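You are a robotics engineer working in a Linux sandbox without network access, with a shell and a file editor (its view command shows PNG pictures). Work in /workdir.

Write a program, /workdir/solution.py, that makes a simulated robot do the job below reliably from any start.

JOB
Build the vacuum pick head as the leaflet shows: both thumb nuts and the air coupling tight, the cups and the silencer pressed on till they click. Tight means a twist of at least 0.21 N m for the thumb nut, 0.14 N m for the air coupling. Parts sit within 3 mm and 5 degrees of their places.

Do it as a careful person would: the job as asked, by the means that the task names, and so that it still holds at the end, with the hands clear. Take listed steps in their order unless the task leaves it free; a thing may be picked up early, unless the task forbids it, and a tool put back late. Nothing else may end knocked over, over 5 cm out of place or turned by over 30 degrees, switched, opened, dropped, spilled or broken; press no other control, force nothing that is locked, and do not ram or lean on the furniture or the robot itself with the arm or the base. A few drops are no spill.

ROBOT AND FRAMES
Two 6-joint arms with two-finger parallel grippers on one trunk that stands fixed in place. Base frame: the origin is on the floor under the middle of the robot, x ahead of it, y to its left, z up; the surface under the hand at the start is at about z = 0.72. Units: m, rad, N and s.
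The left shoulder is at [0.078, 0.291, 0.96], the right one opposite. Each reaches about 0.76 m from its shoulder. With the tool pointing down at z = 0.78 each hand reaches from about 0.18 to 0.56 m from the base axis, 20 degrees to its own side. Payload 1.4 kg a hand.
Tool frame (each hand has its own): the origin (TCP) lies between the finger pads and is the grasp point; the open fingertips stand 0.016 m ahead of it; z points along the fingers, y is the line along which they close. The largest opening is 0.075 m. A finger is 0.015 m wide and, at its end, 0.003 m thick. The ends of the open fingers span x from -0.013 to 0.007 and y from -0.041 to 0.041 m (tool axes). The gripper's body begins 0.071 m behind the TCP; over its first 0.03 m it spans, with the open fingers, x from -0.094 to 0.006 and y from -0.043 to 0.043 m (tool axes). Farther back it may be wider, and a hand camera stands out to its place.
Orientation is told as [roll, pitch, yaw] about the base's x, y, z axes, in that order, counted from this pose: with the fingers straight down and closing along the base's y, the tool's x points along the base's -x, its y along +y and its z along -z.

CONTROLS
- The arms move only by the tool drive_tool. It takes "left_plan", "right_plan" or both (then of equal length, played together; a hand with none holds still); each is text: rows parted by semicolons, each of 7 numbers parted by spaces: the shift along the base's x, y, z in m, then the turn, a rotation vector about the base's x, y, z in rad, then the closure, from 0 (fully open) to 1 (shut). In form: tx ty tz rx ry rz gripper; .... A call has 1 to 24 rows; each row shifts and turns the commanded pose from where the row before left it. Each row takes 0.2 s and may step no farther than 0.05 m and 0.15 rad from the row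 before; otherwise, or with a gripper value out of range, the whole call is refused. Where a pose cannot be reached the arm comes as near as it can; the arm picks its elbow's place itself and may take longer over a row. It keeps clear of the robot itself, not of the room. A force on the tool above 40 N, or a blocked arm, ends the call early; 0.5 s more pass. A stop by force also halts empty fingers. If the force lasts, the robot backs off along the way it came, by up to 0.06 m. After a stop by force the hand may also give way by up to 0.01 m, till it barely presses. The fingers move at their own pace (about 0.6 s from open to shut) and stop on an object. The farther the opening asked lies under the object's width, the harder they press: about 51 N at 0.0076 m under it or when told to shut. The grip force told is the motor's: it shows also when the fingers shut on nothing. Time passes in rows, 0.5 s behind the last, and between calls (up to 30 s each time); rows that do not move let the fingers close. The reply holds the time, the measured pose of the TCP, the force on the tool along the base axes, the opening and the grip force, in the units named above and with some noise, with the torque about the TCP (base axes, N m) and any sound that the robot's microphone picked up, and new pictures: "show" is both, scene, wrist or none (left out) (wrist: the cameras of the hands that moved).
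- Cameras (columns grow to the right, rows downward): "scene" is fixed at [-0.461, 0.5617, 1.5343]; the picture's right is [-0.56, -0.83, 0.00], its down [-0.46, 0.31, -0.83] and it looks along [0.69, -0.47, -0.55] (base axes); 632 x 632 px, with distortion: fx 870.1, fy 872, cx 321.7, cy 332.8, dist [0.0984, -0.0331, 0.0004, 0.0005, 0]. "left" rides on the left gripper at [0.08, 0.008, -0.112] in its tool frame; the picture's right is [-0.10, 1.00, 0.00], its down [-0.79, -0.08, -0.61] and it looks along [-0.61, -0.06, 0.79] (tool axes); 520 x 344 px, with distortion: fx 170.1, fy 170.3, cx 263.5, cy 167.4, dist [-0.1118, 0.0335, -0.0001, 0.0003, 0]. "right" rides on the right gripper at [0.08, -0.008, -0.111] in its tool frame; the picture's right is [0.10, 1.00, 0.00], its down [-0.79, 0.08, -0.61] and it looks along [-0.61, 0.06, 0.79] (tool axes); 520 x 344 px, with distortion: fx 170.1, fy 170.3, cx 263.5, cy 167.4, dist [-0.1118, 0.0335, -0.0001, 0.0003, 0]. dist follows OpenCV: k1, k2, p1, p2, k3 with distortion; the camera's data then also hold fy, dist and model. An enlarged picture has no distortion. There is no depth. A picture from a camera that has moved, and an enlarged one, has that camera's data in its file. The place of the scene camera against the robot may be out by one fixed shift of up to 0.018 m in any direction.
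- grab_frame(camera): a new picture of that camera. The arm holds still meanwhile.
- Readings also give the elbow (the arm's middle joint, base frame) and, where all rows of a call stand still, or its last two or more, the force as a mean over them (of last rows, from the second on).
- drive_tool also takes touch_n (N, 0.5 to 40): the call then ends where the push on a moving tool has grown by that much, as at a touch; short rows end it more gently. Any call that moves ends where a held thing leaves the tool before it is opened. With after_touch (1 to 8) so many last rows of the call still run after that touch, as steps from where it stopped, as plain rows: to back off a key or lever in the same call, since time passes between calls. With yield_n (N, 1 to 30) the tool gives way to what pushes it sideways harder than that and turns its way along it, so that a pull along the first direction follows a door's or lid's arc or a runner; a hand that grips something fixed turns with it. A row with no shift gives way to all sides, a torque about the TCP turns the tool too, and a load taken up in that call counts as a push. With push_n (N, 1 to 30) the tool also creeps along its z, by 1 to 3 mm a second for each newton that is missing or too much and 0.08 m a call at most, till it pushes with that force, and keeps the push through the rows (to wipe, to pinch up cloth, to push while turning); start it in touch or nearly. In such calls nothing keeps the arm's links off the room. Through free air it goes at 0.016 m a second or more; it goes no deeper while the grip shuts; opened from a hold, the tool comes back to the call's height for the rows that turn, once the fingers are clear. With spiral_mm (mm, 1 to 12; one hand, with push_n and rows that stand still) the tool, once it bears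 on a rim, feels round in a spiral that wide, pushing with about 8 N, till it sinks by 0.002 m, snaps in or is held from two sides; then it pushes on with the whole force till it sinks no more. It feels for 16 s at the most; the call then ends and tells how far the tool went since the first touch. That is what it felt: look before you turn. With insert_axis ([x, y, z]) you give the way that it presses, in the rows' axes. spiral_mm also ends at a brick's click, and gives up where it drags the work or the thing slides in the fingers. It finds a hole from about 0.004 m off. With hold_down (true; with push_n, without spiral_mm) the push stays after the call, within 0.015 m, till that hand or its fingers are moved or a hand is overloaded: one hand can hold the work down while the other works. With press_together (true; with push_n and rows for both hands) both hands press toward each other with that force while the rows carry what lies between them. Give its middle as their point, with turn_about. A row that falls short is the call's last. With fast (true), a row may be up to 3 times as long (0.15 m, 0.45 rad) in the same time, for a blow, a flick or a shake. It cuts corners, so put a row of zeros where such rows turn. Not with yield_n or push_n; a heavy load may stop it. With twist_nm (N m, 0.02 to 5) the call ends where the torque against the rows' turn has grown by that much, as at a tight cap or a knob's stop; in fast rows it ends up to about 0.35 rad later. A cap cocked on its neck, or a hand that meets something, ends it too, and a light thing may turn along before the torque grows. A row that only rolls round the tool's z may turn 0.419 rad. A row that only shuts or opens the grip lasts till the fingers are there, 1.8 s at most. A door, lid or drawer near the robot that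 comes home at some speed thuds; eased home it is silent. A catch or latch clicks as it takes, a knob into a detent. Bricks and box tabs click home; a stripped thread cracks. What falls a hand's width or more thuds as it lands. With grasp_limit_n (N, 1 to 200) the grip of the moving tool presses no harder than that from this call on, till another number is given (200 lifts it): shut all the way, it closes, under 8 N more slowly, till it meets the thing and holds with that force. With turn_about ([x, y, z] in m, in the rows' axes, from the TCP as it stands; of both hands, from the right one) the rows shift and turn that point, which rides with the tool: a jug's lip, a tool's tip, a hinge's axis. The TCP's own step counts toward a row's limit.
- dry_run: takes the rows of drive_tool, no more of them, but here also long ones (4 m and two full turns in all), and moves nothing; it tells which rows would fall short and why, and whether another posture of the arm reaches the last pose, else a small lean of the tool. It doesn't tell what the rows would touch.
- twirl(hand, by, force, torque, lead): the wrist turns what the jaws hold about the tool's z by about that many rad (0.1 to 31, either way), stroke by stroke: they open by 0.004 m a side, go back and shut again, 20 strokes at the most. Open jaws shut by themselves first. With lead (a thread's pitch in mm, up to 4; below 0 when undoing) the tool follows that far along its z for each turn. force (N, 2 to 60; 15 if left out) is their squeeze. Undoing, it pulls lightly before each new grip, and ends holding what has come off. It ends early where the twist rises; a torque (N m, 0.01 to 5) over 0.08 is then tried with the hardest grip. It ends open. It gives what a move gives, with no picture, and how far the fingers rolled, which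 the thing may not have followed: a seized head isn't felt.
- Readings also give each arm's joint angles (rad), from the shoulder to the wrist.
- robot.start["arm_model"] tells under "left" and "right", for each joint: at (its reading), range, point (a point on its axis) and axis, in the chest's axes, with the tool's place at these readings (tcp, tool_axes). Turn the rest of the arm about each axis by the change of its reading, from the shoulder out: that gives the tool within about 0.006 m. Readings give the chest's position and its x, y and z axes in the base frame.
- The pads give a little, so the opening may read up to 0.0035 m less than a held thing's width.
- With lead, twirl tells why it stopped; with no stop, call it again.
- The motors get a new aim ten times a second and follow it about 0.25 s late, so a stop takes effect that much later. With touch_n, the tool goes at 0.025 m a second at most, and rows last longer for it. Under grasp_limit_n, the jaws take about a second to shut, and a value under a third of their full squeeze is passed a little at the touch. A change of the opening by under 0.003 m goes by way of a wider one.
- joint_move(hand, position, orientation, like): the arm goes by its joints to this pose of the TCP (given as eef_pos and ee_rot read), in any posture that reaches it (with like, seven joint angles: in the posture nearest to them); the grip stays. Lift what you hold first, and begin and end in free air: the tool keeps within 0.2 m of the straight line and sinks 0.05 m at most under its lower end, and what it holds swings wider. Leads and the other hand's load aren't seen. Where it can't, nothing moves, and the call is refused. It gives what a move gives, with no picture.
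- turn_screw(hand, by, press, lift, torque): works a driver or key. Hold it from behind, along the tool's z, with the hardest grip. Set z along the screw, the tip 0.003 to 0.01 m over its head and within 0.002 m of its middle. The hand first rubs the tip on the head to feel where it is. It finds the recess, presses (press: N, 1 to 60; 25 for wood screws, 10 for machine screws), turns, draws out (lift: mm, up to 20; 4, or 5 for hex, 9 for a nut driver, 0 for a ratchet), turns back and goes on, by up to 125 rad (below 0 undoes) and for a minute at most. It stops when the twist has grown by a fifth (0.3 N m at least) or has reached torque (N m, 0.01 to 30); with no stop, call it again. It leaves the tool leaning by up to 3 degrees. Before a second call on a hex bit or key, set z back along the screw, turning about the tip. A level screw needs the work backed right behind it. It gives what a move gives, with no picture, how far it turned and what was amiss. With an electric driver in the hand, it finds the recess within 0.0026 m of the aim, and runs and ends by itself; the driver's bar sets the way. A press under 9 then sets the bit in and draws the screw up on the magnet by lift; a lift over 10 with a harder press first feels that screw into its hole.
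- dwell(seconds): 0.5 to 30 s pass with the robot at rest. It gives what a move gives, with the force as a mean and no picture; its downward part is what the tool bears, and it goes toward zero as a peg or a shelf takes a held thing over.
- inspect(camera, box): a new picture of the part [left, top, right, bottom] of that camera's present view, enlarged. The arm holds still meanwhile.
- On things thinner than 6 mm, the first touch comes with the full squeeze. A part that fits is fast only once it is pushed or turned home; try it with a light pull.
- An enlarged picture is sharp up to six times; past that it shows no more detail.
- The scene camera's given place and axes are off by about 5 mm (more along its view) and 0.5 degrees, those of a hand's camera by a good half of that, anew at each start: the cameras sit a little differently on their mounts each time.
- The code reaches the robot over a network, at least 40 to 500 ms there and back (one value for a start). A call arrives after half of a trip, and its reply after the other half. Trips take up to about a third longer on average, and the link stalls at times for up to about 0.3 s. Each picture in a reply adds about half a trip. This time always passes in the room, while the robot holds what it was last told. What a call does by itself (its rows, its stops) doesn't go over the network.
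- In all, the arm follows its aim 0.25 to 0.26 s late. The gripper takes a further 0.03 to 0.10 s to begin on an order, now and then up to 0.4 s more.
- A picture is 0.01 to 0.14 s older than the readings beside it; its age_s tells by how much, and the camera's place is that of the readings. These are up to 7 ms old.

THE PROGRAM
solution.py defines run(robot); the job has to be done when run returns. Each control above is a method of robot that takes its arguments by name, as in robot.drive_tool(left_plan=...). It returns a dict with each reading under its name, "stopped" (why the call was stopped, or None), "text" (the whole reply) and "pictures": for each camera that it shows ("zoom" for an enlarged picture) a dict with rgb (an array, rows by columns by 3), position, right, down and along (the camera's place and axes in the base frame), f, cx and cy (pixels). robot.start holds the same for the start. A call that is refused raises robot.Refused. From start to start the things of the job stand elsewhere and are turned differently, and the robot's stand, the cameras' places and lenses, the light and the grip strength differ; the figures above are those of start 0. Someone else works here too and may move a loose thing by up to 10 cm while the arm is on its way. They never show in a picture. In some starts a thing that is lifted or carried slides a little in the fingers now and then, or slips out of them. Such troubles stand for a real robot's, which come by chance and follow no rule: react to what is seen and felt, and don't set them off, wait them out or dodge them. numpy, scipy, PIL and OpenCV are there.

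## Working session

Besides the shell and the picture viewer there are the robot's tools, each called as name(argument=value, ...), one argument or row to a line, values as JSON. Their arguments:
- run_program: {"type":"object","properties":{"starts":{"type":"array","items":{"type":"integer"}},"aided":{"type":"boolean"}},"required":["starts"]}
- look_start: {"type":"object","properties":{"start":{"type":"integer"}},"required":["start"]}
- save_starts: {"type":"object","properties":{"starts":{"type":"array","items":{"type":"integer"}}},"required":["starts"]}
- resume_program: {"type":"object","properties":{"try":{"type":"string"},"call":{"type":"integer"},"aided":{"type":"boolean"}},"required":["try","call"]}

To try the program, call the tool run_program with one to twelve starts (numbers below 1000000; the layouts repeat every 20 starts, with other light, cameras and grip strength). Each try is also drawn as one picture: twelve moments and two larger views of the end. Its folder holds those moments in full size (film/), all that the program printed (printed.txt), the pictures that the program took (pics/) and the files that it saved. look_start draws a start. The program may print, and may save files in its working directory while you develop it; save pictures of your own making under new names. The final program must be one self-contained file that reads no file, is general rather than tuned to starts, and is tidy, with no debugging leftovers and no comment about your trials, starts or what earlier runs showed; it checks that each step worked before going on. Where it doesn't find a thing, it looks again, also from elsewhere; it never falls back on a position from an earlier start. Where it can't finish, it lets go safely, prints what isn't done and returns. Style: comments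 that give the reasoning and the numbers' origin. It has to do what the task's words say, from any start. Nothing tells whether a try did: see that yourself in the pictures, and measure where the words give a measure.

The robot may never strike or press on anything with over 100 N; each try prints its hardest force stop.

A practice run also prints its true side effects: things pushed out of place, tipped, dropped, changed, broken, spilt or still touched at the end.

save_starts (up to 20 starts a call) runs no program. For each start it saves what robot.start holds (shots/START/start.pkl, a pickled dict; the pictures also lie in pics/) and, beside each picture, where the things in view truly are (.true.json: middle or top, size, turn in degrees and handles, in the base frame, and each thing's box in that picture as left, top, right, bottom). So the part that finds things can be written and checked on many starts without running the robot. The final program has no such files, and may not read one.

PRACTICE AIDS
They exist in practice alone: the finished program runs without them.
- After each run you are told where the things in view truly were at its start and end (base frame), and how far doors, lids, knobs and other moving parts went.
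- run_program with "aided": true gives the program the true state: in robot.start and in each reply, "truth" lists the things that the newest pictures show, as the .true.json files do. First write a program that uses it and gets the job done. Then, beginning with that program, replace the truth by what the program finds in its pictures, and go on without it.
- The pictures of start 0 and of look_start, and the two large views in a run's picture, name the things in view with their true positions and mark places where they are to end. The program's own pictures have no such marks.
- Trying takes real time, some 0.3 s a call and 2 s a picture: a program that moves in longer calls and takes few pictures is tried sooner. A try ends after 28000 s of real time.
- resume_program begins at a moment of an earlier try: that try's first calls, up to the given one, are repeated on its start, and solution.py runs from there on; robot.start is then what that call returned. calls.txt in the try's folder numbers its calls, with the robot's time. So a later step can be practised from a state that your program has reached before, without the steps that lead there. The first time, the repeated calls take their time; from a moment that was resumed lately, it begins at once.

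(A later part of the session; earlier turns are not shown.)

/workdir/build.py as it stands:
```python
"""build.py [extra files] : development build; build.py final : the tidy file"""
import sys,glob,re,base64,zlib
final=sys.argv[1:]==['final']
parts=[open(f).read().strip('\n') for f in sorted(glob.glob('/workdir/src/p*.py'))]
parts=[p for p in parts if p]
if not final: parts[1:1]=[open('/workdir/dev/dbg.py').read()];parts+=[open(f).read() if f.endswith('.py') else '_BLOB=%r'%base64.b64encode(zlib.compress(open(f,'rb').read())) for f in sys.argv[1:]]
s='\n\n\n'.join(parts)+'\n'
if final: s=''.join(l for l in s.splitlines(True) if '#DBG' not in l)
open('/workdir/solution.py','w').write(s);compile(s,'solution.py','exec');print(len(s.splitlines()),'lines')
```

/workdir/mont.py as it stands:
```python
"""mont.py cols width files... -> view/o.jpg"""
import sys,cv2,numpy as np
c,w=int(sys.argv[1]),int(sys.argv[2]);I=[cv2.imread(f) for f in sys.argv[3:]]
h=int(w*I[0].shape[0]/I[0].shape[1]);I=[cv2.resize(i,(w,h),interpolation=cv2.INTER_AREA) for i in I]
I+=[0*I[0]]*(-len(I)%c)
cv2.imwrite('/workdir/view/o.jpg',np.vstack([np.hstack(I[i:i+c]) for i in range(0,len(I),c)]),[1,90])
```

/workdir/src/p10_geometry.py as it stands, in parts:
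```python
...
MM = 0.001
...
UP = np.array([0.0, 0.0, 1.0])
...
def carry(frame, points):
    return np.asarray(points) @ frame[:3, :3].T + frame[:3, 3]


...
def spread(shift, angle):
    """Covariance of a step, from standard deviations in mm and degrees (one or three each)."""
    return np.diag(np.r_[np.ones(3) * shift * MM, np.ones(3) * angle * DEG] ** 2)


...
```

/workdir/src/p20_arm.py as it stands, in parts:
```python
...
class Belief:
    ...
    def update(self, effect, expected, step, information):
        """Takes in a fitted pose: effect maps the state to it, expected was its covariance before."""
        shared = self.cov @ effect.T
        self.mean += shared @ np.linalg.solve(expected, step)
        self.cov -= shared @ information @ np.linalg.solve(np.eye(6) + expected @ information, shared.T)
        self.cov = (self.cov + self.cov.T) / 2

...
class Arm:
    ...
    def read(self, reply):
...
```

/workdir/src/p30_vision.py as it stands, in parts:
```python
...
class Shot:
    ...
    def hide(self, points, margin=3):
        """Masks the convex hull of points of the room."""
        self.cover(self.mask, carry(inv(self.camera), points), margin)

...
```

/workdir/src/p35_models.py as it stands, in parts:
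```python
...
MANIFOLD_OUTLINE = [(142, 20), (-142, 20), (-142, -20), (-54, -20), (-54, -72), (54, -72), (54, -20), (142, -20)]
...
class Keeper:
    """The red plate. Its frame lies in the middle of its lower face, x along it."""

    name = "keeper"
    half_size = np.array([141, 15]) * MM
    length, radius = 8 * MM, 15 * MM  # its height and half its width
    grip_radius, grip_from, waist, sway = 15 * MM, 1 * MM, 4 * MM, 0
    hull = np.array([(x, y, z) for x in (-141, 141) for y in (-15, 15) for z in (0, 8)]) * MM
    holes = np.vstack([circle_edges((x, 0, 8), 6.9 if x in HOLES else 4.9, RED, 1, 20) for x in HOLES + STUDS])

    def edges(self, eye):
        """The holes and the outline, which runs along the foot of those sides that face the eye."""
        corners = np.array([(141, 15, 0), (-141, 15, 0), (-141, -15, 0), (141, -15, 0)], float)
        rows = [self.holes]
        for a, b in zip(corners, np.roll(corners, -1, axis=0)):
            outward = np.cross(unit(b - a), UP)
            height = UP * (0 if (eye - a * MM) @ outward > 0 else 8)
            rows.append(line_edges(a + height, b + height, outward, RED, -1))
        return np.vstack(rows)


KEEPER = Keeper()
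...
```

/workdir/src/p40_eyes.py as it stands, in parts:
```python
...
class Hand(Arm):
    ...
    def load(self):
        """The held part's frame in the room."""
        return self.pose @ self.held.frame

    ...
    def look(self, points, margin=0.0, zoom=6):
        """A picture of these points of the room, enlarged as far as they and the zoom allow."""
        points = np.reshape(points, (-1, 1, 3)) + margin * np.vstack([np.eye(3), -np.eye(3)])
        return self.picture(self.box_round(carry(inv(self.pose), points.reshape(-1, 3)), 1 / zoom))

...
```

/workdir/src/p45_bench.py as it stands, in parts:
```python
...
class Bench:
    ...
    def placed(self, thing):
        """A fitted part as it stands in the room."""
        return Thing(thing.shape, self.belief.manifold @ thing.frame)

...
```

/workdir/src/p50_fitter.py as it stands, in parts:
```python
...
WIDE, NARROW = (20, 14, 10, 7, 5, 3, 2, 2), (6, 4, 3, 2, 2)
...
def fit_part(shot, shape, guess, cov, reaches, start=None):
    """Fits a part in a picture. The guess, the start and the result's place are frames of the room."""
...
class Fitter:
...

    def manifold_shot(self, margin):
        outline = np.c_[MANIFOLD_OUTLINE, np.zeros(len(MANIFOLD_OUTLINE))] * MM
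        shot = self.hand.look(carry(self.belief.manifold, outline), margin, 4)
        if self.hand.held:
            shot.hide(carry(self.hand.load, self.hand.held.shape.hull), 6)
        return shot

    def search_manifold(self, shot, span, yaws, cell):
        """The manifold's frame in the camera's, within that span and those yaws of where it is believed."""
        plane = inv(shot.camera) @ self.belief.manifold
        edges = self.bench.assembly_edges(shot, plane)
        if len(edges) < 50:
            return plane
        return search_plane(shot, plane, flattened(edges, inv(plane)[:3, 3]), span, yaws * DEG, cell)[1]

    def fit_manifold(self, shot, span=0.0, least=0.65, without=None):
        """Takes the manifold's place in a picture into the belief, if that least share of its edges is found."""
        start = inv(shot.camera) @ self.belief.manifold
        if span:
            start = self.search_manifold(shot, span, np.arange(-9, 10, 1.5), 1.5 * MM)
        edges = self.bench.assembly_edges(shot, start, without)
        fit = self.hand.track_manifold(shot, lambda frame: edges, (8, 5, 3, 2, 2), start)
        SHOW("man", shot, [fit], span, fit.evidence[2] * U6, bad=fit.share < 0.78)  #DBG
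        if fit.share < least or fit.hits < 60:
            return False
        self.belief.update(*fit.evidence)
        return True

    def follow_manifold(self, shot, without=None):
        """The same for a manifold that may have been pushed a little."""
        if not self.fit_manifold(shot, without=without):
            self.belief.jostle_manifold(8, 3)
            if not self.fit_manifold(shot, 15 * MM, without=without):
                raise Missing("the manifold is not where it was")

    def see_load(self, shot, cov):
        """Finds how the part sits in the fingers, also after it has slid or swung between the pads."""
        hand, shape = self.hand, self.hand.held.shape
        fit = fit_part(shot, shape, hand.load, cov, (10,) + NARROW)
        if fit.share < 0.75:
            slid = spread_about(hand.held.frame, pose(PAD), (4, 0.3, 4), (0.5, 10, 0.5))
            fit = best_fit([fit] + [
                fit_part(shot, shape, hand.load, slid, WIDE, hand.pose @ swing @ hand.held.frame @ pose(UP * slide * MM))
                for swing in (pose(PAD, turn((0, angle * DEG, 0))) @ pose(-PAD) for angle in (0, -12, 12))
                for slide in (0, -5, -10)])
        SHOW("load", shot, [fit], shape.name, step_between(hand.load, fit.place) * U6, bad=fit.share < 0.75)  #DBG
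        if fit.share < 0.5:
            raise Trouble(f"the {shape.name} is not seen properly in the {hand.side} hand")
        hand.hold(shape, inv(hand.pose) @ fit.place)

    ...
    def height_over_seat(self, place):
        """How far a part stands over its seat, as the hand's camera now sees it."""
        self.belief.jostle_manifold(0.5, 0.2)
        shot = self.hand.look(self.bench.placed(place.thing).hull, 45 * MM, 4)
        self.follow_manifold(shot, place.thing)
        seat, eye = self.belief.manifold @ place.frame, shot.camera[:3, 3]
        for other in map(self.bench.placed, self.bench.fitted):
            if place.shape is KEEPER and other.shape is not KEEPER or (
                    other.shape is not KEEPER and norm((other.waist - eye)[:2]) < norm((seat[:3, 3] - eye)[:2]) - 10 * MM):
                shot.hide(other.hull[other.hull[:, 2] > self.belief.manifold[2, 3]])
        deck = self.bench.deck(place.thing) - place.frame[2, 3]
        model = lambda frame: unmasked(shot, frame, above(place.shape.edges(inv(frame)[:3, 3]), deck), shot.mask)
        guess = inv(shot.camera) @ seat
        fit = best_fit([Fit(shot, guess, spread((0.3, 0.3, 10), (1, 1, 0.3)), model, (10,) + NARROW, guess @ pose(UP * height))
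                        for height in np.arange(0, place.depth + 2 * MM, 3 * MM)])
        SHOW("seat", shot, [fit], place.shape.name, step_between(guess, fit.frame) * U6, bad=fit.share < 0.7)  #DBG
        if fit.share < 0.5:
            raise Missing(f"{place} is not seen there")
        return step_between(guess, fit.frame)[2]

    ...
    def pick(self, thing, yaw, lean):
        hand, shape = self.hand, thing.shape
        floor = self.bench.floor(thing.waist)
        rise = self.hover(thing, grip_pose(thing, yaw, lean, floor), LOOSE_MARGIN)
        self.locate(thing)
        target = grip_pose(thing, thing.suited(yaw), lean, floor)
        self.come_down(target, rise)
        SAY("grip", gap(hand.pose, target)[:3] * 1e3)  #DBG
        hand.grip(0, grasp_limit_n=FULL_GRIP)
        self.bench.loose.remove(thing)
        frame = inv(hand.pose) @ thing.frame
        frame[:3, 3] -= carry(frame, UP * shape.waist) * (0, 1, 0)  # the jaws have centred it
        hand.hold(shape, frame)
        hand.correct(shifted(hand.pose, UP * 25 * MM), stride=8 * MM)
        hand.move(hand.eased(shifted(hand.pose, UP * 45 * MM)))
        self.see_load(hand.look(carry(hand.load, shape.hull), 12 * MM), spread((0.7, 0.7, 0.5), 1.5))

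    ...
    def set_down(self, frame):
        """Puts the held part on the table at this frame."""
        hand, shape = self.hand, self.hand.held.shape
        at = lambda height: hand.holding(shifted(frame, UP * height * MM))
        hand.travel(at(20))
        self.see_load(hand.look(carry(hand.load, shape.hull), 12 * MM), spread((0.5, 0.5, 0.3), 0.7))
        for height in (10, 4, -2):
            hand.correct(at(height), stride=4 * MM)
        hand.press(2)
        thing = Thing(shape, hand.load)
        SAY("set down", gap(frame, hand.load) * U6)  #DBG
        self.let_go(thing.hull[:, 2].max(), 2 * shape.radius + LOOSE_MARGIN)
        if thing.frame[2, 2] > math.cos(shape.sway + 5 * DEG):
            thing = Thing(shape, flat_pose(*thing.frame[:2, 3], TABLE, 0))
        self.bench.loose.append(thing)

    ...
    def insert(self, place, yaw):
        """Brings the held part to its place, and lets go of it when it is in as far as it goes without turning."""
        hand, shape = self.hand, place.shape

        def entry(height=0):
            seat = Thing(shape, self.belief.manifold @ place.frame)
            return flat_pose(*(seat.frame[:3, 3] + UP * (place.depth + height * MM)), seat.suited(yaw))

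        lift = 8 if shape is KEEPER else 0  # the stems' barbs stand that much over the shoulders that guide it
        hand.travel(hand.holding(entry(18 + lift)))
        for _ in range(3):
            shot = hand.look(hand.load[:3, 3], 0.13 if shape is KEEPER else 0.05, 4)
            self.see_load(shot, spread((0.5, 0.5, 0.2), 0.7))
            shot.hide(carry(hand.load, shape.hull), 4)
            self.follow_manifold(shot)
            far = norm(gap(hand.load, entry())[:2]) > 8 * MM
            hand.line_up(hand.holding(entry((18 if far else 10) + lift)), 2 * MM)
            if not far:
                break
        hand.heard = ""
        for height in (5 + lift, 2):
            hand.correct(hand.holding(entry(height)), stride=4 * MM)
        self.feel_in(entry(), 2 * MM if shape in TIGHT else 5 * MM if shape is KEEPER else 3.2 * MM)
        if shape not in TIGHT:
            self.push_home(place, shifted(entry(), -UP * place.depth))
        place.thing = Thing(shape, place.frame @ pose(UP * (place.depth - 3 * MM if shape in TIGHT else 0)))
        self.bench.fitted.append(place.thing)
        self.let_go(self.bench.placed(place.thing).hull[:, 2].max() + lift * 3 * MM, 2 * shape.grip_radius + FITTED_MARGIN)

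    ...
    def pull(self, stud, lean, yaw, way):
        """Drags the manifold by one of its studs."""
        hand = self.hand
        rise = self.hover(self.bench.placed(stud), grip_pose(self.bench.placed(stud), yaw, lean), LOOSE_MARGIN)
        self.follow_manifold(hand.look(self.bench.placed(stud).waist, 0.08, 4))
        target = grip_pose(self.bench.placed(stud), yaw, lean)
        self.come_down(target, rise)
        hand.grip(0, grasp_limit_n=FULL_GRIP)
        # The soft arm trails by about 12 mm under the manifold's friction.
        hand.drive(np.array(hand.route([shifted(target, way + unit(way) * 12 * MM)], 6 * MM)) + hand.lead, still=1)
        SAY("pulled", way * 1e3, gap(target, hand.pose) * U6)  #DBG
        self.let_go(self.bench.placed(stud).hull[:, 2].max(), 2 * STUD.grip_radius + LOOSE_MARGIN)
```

```bash
cd /workdir && cut -c1-210 runs/028_start0/trace.txt | sed -n '1,40p;70,115p'; ls runs/028_start0/*.jpg
```

```text
[8 10s] eye 238/1.00 [ 2.7  0.4 -1.6 -0.2 -0.   0.2] 
[12 13s] man 482/1.00 0.03 [-1.5  0.6  0.7  2.  -2.   0.3] 
[15 16s] man 491/1.00 0.05 [-1.9 -0.   0.8 -0.   0.2  0. ] 
[18 19s] man 480/1.00 0.01 [-1.4 -0.3  0.8 -0.2  0.1  0.1] 
[21 23s] man 486/1.00 0.01 [-0.7  1.  -0.7  0.2 -0.2  0.1] 
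[24 28s] man 450/1.00 0.01 [ 0.639  0.039  0.234 -0.147  0.05  -0.12 ] 
[27 33s] man 433/1.00 0.01 [ 0.2 -1.2  0.5 -0.1  0.2 -0.2] 
[34 44s] eye 240/1.00 [-1.8  1.1  3.1 -0.1 -0.1  0.1] 
[37 47s] man 486/1.00 0.05 [11.1  4.  -0.8 -1.7 -0.3 -3.6] 
[40 50s] man 491/1.00 0.01 [ 1.3 -0.3 -0.  -0.2 -0.  -0.1] 
[43 54s] man 485/1.00 0.01 [-0.583  0.018 -0.633  0.037 -0.064  0.021] 
[46 60s] man 451/1.00 0.01 [-0.   1.2  0.2  0.2 -0.   0.1] 
[49 64s] man 416/1.00 0.01 [-0.258 -0.562  0.568 -0.227 -0.125  0.15 ] 
[86 119s] keeper [0.68, 0.8]
[86 119s] stock stem:6 keeper:1 nut:2 cup:6 coupling:1 silencer:1 least 0.63 lying []
[86 119s] plan the stem at +80 mm along the manifold left 1.45 [0.362 0.254 0.768] -8.79 24.00
[90 139s] part 99/0.71 stem [-0.307 -0.474 -0.013  0.379  0.034 -0.   ] 
[93 142s] grip [-0.341 -0.282 -0.29 ]
[98 148s] load 91/0.95 stem [ 0.2 -0.2 -0.5 -0.2  1.1 -0. ] 
[101 153s] load 67/0.93 stem [ 0.213 -0.077  0.011 -0.05   0.391  0.   ] 
[101 153s] man 104/1.00 0.00 [ 0.748 -0.323 -0.093 -0.086 -0.104  0.107] 
[107 160s] in 1 (-0.4 -1.4 3.4|-0.3) (-0.2 -0.6 -3.2|-0.2) (-0.6 0.1 -10.0|-0.1)
[109 162s] pressed 4 [-0.118 -0.561 -0.388 -0.019 -0.061 -0.056] 
[114 168s] man 131/1.00 0.00 [ 0.714 -0.409  0.501  0.026 -0.022  0.018] 
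[114 168s] seat 100/0.97 stem [ 0.183 -0.094  0.391 -0.457  0.888 -0.   ] 
[114 168s] DONE the stem at +80 mm along the manifold 0.39 [[0.42, -0.013, -92.0]]
[114 168s] plan the stem at +48 mm along the manifold left 1.09 [0.324 0.314 0.768] 3.05 16.00
[117 175s] part 96/0.72 stem [-0.568 -0.025  0.307  0.592  0.167  0.   ] 
[120 179s] grip [ 0.495 -0.451  0.689]
[125 184s] load 73/0.89 stem [ 0.115 -0.536 -0.259 -0.837  0.604  0.   ] 
[128 190s] load 69/0.99 stem [ 0.348 -0.01  -0.051  0.069 -0.261 -0.   ] 
[128 190s] man 216/0.94 0.00 [-0.521  0.325 -0.322 -0.116 -0.047  0.079] 
[132 194s] in 0 (-0.5 0.5 2.2|0.0) (-0.1 -0.4 -3.5|-0.1)
[134 197s] pressed 4 [-0.181  0.172 -0.486  0.047 -0.028 -0.123] 
[139 202s] man 203/0.96 0.00 [ 0.092  0.338  0.091 -0.037 -0.015 -0.044] 
[139 202s] seat 93/1.00 stem [ 0.089  0.016 -0.518 -0.77   0.741  0.   ] 
[139 202s] DONE the stem at +48 mm along the manifold -0.52 [[0.42, -0.013, -92.0]]
[139 202s] plan the stem at +16 mm along the manifold left 1.03 [0.312 0.266 0.768] -7.74 0.00
[142 209s] part 89/0.75 stem [ 0.9 -2.7 -0.2  0.2  0.1  0. ] 
[145 213s] grip [-1.1 -1.  -0. ]
[216 304s] DONE the stem at -48 mm along the manifold -1.68 [[0.42, -0.013, -92.0]]
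[216 304s] plan the stem at -80 mm along the manifold left 0.75 [0.432 0.28  0.768] -3.10 0.00
[219 309s] part 90/0.77 stem [-0.7 -1.1 -0.6  0.3  0.1  0. ] 
[222 313s] grip [ 0.025  0.037 -0.361]
[227 318s] load 42/0.76 stem [-0.246 -0.026 -0.102 -0.053  0.354 -0.   ] 
[230 322s] load 51/0.94 stem [ 0.17  -0.105 -0.02  -0.046 -0.19  -0.   ] 
[230 322s] man 316/0.93 0.00 [-1.3  0.7 -0.9 -0.   0.1  0.2] 
[235 328s] in 1 (-1.3 -0.3 0.4|-0.0) (0.3 -0.7 -2.8|-0.2) (-0.2 -0.4 -7.2|-0.2)
[237 331s] pressed 4 [-0.008 -0.821 -0.422 -0.048  0.008 -0.067] 
[242 336s] man 298/0.90 0.00 [ 0.9 -1.  -0.1 -0.1  0.  -0.1] 
[242 336s] seat 66/0.80 stem [ 0.052 -0.017 -0.715 -0.296  0.362 -0.   ] 
[242 336s] DONE the stem at -80 mm along the manifold -0.71 [[0.42, -0.013, -92.0]]
[242 336s] plan the keeper at +0 mm along the manifold right 1.16 [ 0.296 -0.048  0.74 ] 86.00 0.00
[246 346s] part 267/0.99 keeper [ 0.3  2.8  2.   0.5 -0.1 -0.1] 
[250 351s] grip [ 0.08  -0.694 -0.818]
[255 356s] load 193/0.98 keeper [ 0.001 -0.296  0.064 -0.471 -0.029  0.073] 
[258 360s] load 188/0.98 keeper [-0.241 -0.107 -0.149 -0.098  0.015 -0.037] 
[258 360s] man 167/1.00 0.00 [-0.9  1.2  0.8  0.  -0.   0.3] 
[262 365s] in 0 (-0.1 0.2 2.4|0.2) (-0.4 0.4 -5.8|-0.0)
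[264 368s] pressed 4 [-0.1  1.3 -1.4  0.3  0.2 -0. ] 
[269 373s] man 381/0.97 0.00 [-0.819 -0.674  0.527 -0.074  0.063  0.228] 
[269 373s] seat 164/0.98 keeper [-0.  -0.2 -1.6  0.3 -0.4  0. ] 
[269 373s] DONE the keeper at +0 mm along the manifold -1.59 [[0.42, -0.013, -92.0]]
[269 373s] plan the nut at -126 mm along the manifold right 1.93 [ 0.528 -0.284  0.741] 1.96 24.00
[272 380s] part 96/0.92 nut [ 0.57   0.438 -0.878 -0.188  0.22  -0.   ] 
[275 383s] grip [-0.154 -0.321 -0.472]
[280 388s] load 80/0.94 nut [-0.234 -0.051 -0.378 -0.113  0.31  -0.   ] 
[283 394s] load 78/0.94 nut [ 0.007 -0.072 -0.007 -0.01  -0.191  0.   ] 
[283 394s] man 42/0.66 0.00 [ 0.807  0.845  0.477  0.059 -0.275  0.061] PIC
[283 394s] man 35/0.50 0.01 [ 0.709  0.892  0.29   0.04  -0.043  0.162] PIC
[283 394s] TROUBLE the manifold is not where it was
[289 400s] man 618/0.95 0.03 [-0.036  0.885  0.716  0.131  0.107  0.032] 
[292 405s] load 74/0.90 nut [ 0.014  0.029 -0.017 -0.038  0.063 -0.   ] 
[292 405s] man 34/0.62 0.00 [-0.237 -0.396  0.006 -0.003 -0.222  0.07 ] PIC
[292 405s] man 19/0.27 0.01 [-1.5 -1.1  0.2  0.  -0.  -0. ] PIC
[292 405s] TROUBLE the manifold is not where it was
[298 412s] man 612/0.95 0.03 [ 0.653  0.207  0.4    0.086  0.059 -0.145] 
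[301 417s] load 78/0.95 nut [ 0.024  0.016 -0.011  0.079 -0.021  0.   ] 
[301 417s] man 43/0.61 0.00 [-0.55  -0.728  0.234  0.004 -0.139  0.112] PIC
[301 417s] man 46/0.62 0.01 [-0.666 -0.254  0.027  0.059 -0.178  0.281] PIC
[301 417s] TROUBLE the manifold is not where it was
[307 424s] man 613/0.95 0.03 [-0.806  0.076  0.424  0.103  0.04   0.127] 
[310 429s] load 76/0.92 nut [ 0.019 -0.027 -0.009 -0.001 -0.05  -0.   ] 
[310 429s] man 22/0.48 0.00 [-0.03   0.12  -0.078 -0.073 -0.241  0.135] PIC
[310 429s] man 22/0.48 0.01 [ 0.2  1.3 -0.  -0.  -0.1  0.8] PIC
[310 429s] TROUBLE the manifold is not where it was
runs/028_start0/v0283_man.jpg
runs/028_start0/v0292_man.jpg
runs/028_start0/v0301_man.jpg
runs/028_start0/v0310_man.jpg
runs/028_start0/v0319_man.jpg
runs/028_start0/v0328_man.jpg
```

```bash
cd /workdir && python3 mont.py 2 800 runs/028_start0/v0283_man.jpg runs/028_start0/v0292_man.jpg $(ls runs/028_start5/v*.jpg | head -2); grep -E "seat|DONE|in |TROUBLE|REPLY" runs/028_start5/trace.txt | cut -c1-200 | head -30
```

```text
[115 181s] in 6 (1.1 -1.1 1.8|0.1) (1.6 -1.7 0.5|0.0) (1.4 -1.7 0.0|-0.1) (1.3 -1.5 -0.8|-0.2) (1.1 -2.0 -0.6|-0.0) (1.2 -1.9 -0.1|-0.0) (-1.6 1.0 -2.6|-0.1) (-2.2 0.6 -5.6|-0.1)
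[122 190s] seat 99/1.00 stem [ 0.4 -0.4  1.1  0.2  0.4 -0. ] 
[122 190s] DONE the stem at +80 mm along the manifold 1.11 [[0.422, -0.031, -102.0]]
[146 225s] in 6 (1.4 -0.3 3.6|-0.0) (1.9 -1.1 -0.5|-0.0) (1.3 -1.4 -0.4|-0.0) (1.1 -1.2 -0.6|-0.1) (0.8 -0.9 -1.0|-0.0) (0.9 -0.9 -0.8|-0.0) (0.8 -0.8 -1.0|-0.0) (-1.2 0.4 -5.4|0.3)
[153 234s] seat 94/1.00 stem [ 0.153 -0.201 -0.124 -0.093  0.235  0.   ] 
[153 234s] DONE the stem at +48 mm along the manifold -0.12 [[0.422, -0.031, -102.0]]
[172 263s] in 1 (-1.3 -1.0 2.9|-0.2) (0.4 0.0 -1.1|-0.0) (-0.8 0.2 -7.9|-0.1)
[179 271s] seat 94/1.00 stem [ 0.166 -0.154  0.877 -0.106  0.177  0.   ] 
[179 271s] DONE the stem at +16 mm along the manifold 0.88 [[0.422, -0.031, -102.0]]
[199 300s] in 0 (-0.3 -0.3 2.6|-0.1) (-0.5 -0.4 -3.6|-0.1)
[206 308s] seat 87/1.00 stem [ 0.226 -0.173  0.44  -0.058  0.104  0.   ] 
[206 308s] DONE the stem at -16 mm along the manifold 0.44 [[0.422, -0.031, -102.0]]
[227 338s] in 1 (-0.9 0.8 -0.2|0.0) (-0.1 -0.7 -1.7|0.0) (-1.1 -0.2 -9.2|0.0)
[234 347s] seat 84/1.00 stem [ 0.464 -0.343  0.312  0.318  0.326 -0.   ] 
[234 347s] DONE the stem at -48 mm along the manifold 0.31 [[0.422, -0.031, -102.0]]
[253 374s] in 1 (-1.3 -0.0 0.2|-0.1) (-0.3 -0.4 -1.3|-0.1) (-0.2 -0.4 -7.2|-0.1)
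[260 382s] seat 62/0.81 stem [ 0.474  0.031 -0.58   0.197  0.622 -0.   ] 
[260 382s] DONE the stem at -80 mm along the manifold -0.58 [[0.422, -0.031, -102.0]]
[279 414s] in 0 (0.5 0.5 3.3|0.2) (-0.8 -0.3 -7.3|0.1)
[286 422s] seat 169/1.00 keeper [-0.  -0.3 -0.9  0.5 -0.   0.2] 
[286 422s] DONE the keeper at +0 mm along the manifold -0.93 [[0.422, -0.031, -102.0]]
[300 444s] TROUBLE the manifold is not where it was
[309 456s] TROUBLE the manifold is not where it was
[318 468s] TROUBLE the manifold is not where it was
[327 481s] TROUBLE the manifold is not where it was
[336 493s] TROUBLE the manifold is not where it was
[345 505s] TROUBLE the manifold is not where it was
```

View /workdir/view/o.jpg

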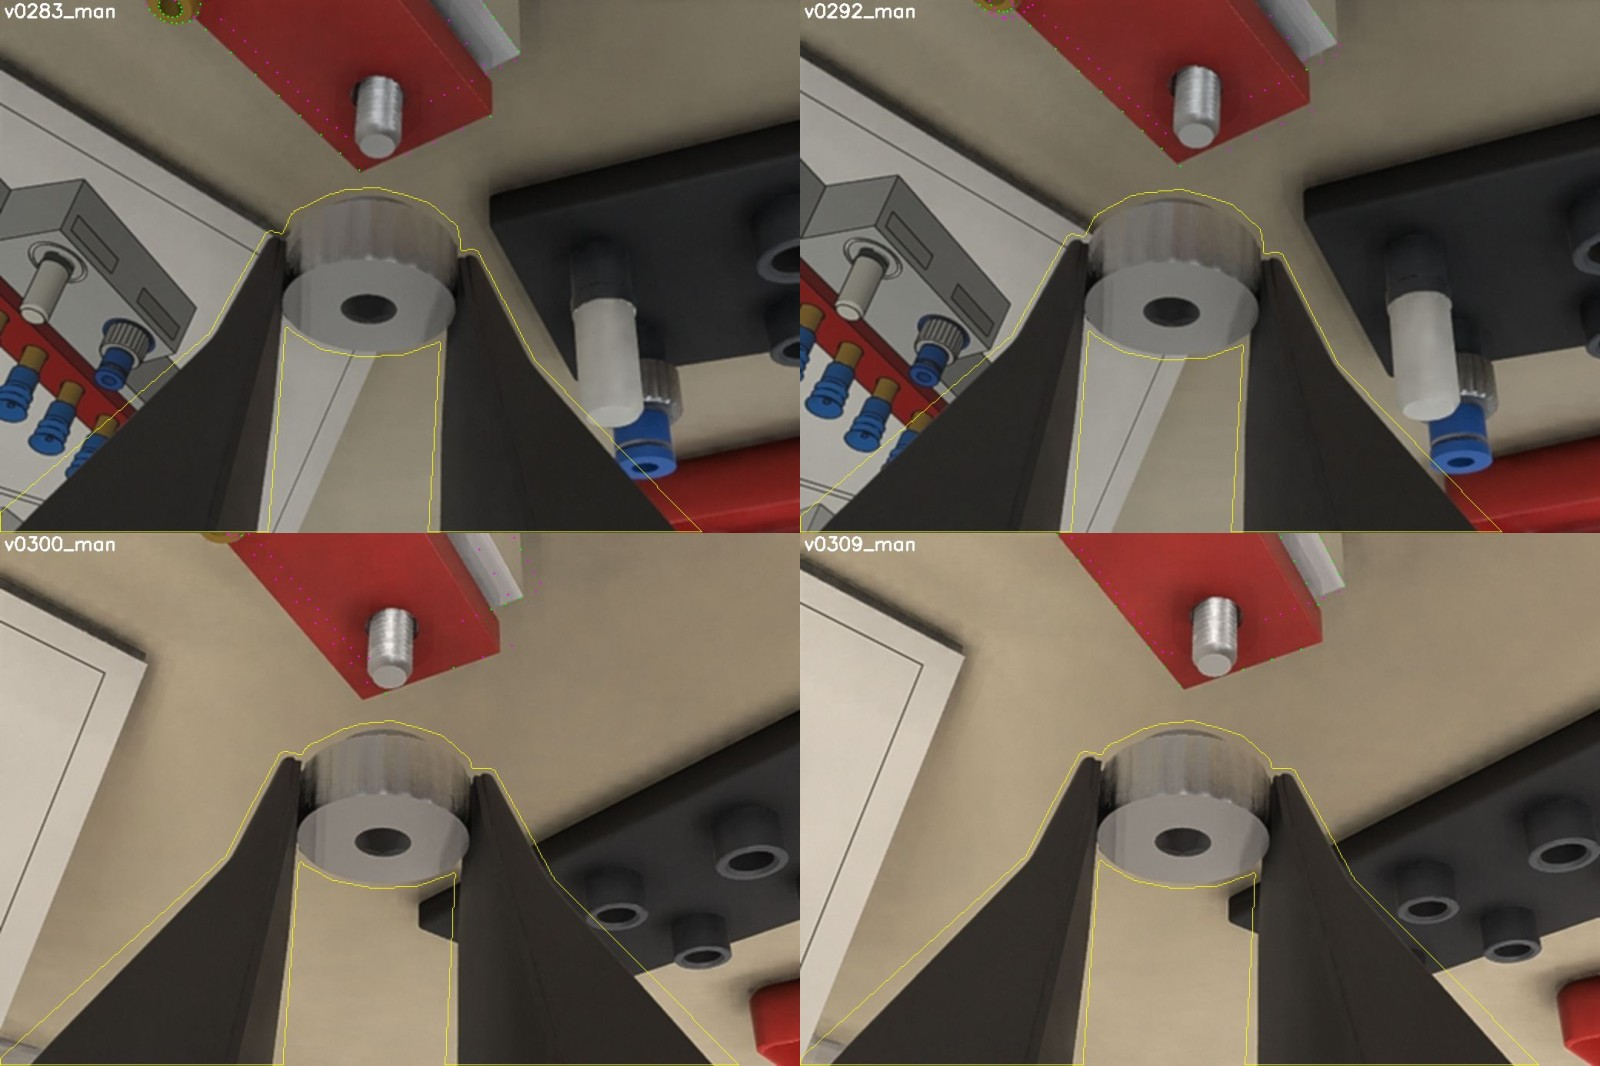

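```bash
cd /workdir && cat > dev/ed.py <<'EOF'
def sub(f,a,b,n=1):
    import glob
    f=glob.glob('/workdir/src/%s*'%f)[0] if '/' not in f else f
    s=open(f).read(); assert s.count(a)>=1,(f,a); assert n!=1 or s.count(a)==1,('many',f,a); open(f,'w').write(s.replace(a,b))
def between(f,a,b,new):
    import glob
    f=glob.glob('/workdir/src/%s*'%f)[0] if '/' not in f else f
    s=open(f).read(); i=s.index(a); j=s.index(b,i) if b else len(s); open(f,'w').write(s[:i]+new+s[j:])
EOF
python3 - <<'EOF'
exec(open('/workdir/dev/ed.py').read())
sub('p35','for x in (-141, 141) for y in (-15, 15)','for x in np.linspace(-141, 141, 13) for y in (-15, 15)')
between('p50','    def manifold_shot(','    def search_manifold(','''    def manifold_shot(self, margin, place=None):
        """A picture of the manifold, or of a place and the 13 cm of the bar next to it."""
        points = np.c_[MANIFOLD_OUTLINE, np.zeros(len(MANIFOLD_OUTLINE))] * MM
        if place and place.shape is not KEEPER:
            middle = np.clip(place.frame[0, 3] / MM, -75, 75)
            points = np.vstack([np.array([(middle + x, y, 0) for x in (-65, 65) for y in (-20, 20)]) * MM,
                                carry(place.frame, place.shape.hull + UP * place.depth)])
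        shot = self.hand.look(carry(self.belief.manifold, points), margin, 4)
        if self.hand.held:
            shot.hide(carry(self.hand.load, self.hand.held.shape.hull), 5)
        return shot

''')
sub('p50','''        self.belief.update(*fit.evidence)
''','''        self.belief.update(*fit.evidence)
        shot.camera = self.hand.camera
''')
sub('p50','''    def see_load(self, shot, cov):''','''    def see_load(self, cov=spread((0.5, 0.5, 0.3), 0.7)):''')
sub('p50','''        fit = fit_part(shot, shape, hand.load, cov, (10,) + NARROW)
''','''        shot = hand.look(carry(hand.load, shape.hull), 12 * MM)
        fit = fit_part(shot, shape, hand.load, cov, (10,) + NARROW)
''')
sub('p50','self.see_load(hand.look(carry(hand.load, shape.hull), 12 * MM), spread((0.7, 0.7, 0.5), 1.5))','self.see_load(spread((0.7, 0.7, 0.5), 1.5))')
sub('p50','self.see_load(hand.look(carry(hand.load, shape.hull), 12 * MM), spread((0.5, 0.5, 0.3), 0.7))','self.see_load()')
sub('p50','''            shot = hand.look(hand.load[:3, 3], 0.13 if shape is KEEPER else 0.05, 4)
            self.see_load(shot, spread((0.5, 0.5, 0.2), 0.7))
            shot.hide(carry(hand.load, shape.hull), 4)
            self.follow_manifold(shot)
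''','''            self.see_load()
            self.follow_manifold(self.manifold_shot(5 * MM, place))
''')
sub('p50','shot = self.hand.look(self.bench.placed(place.thing).hull, 45 * MM, 4)','shot = self.manifold_shot(5 * MM, place)')
sub('p50','self.follow_manifold(hand.look(self.bench.placed(stud).waist, 0.08, 4))','self.follow_manifold(self.manifold_shot(5 * MM))')
EOF
python3 build.py
```

```text
1969 lines
```

run_program(
  starts=[0,5],
  aided=true,
)

```text
start 0: the program ran to its end; ended at 1256 s after 781 calls; force stops 0; side effects: none; picture: runs/029_start0/film.png
truly, at the start (base frame, m): vacuum manifold middle [0.42, -0.013, 0.749], turned -92.0 degrees; brass stem middle [0.325, 0.308, 0.759], turned -103.0 degrees; brass stem middle [0.314, 0.259, 0.759], turned -103.0 degrees; brass stem middle [0.392, 0.293, 0.759], turned 161.0 degrees; brass stem middle [0.362, 0.248, 0.759], turned -103.0 degrees; brass stem middle [0.433, 0.273, 0.759], turned 150.0 degrees; brass stem middle [0.411, 0.236, 0.759], turned -103.0 degrees; keeper plate middle [0.294, -0.051, 0.74], turned -95.0 degrees; suction cup middle [0.377, -0.239, 0.744], turned -90.0 degrees; suction cup middle [0.377, -0.289, 0.744], turned -90.0 degrees; suction cup middle [0.427, -0.239, 0.744], turned -90.0 degrees; suction cup middle [0.427, -0.289, 0.744], turned -90.0 degrees; suction cup middle [0.477, -0.239, 0.744], turned -90.0 degrees; suction cup middle [0.47, -0.28, 0.744], turned -123.0 degrees; thumb nut middle [0.527, -0.239, 0.739], turned -90.0 degrees; thumb nut middle [0.527, -0.289, 0.739], turned -90.0 degrees
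truly, at the end (base frame, m): vacuum manifold middle [0.418, -0.012, 0.749], turned -91.0 degrees; brass stem middle [0.443, -0.061, 0.761], turned -149.0 degrees; brass stem middle [0.444, -0.029, 0.761], turned -35.0 degrees; brass stem middle [0.444, 0.003, 0.761], turned 125.0 degrees; brass stem middle [0.442, -0.093, 0.761], turned -140.0 degrees; brass stem middle [0.446, 0.067, 0.761], turned 124.0 degrees; brass stem middle [0.445, 0.036, 0.761], turned -98.0 degrees; keeper plate middle [0.445, -0.012, 0.762], turned -91.0 degrees; suction cup middle [0.445, 0.036, 0.792], turned -160.0 degrees; suction cup middle [0.446, 0.067, 0.792], turned -48.0 degrees; suction cup middle [0.444, -0.029, 0.792], turned -134.0 degrees; suction cup middle [0.444, 0.003, 0.792], turned -134.0 degrees; suction cup middle [0.443, -0.061, 0.792], turned -6.0 degrees; suction cup middle [0.442, -0.093, 0.792], turned -27.0 degrees; thumb nut middle [0.442, -0.139, 0.773], turned -107.0 degrees; thumb nut middle [0.447, 0.113, 0.773], turned -77.0 degrees
Not yet: the silencer does not go in.
The pick head is built.

start 5: the program ran to its end; ended at 1299 s after 788 calls; force stops 0; side effects: none; picture: runs/029_start5/film.png
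truly, at the start (base frame, m): vacuum manifold middle [0.422, -0.031, 0.749], turned -102.0 degrees; brass stem middle [0.411, 0.287, 0.759], turned -80.0 degrees; brass stem middle [0.419, 0.238, 0.759], turned -80.0 degrees; brass stem middle [0.46, 0.295, 0.759], turned -80.0 degrees; brass stem middle [0.469, 0.246, 0.759], turned -80.0 degrees; brass stem middle [0.51, 0.304, 0.759], turned -80.0 degrees; brass stem middle [0.518, 0.254, 0.759], turned -80.0 degrees; keeper plate middle [0.263, 0.033, 0.74], turned -90.0 degrees; suction cup middle [0.278, -0.243, 0.744], turned -92.0 degrees; suction cup middle [0.276, -0.293, 0.744], turned -92.0 degrees; suction cup middle [0.317, -0.233, 0.744], turned 133.0 degrees; suction cup middle [0.326, -0.295, 0.744], turned -92.0 degrees; suction cup middle [0.378, -0.247, 0.744], turned -92.0 degrees; suction cup middle [0.376, -0.297, 0.744], turned -92.0 degrees; thumb nut middle [0.428, -0.249, 0.739], turned -92.0 degrees; thumb nut middle [0.426, -0.299, 0.739], turned -92.0 degrees
truly, at the end (base frame, m): vacuum manifold middle [0.421, -0.031, 0.749], turned -102.0 degrees; brass stem middle [0.43, -0.115, 0.761], turned -127.0 degrees; brass stem middle [0.437, -0.083, 0.761], turned -117.0 degrees; brass stem middle [0.444, -0.052, 0.761], turned -123.0 degrees; brass stem middle [0.45, -0.021, 0.761], turned -23.0 degrees; brass stem middle [0.457, 0.01, 0.761], turned -116.0 degrees; keeper plate middle [0.447, -0.036, 0.762], turned -103.0 degrees; suction cup middle [0.437, -0.083, 0.792], turned -55.0 degrees; suction cup middle [0.43, -0.115, 0.792], turned 34.0 degrees; suction cup middle [0.444, -0.052, 0.792], turned 81.0 degrees; suction cup middle [0.464, 0.041, 0.792], turned -52.0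 degrees; suction cup middle [0.45, -0.021, 0.792], turned -37.0 degrees; suction cup middle [0.457, 0.01, 0.792], turned -144.0 degrees; thumb nut middle [0.42, -0.16, 0.773], turned -113.0 degrees; thumb nut middle [0.474, 0.086, 0.773], turned -81.0 degrees; air coupling middle [0.403, 0.006, 0.766], turned -93.0 degrees
Not yet: the right hand was stopped: stopped in row 3 (right hand): the held thing left the tool; the commanded pose is now the measured one.
Not yet: the silencer does not go in.
The pick head is built.
```

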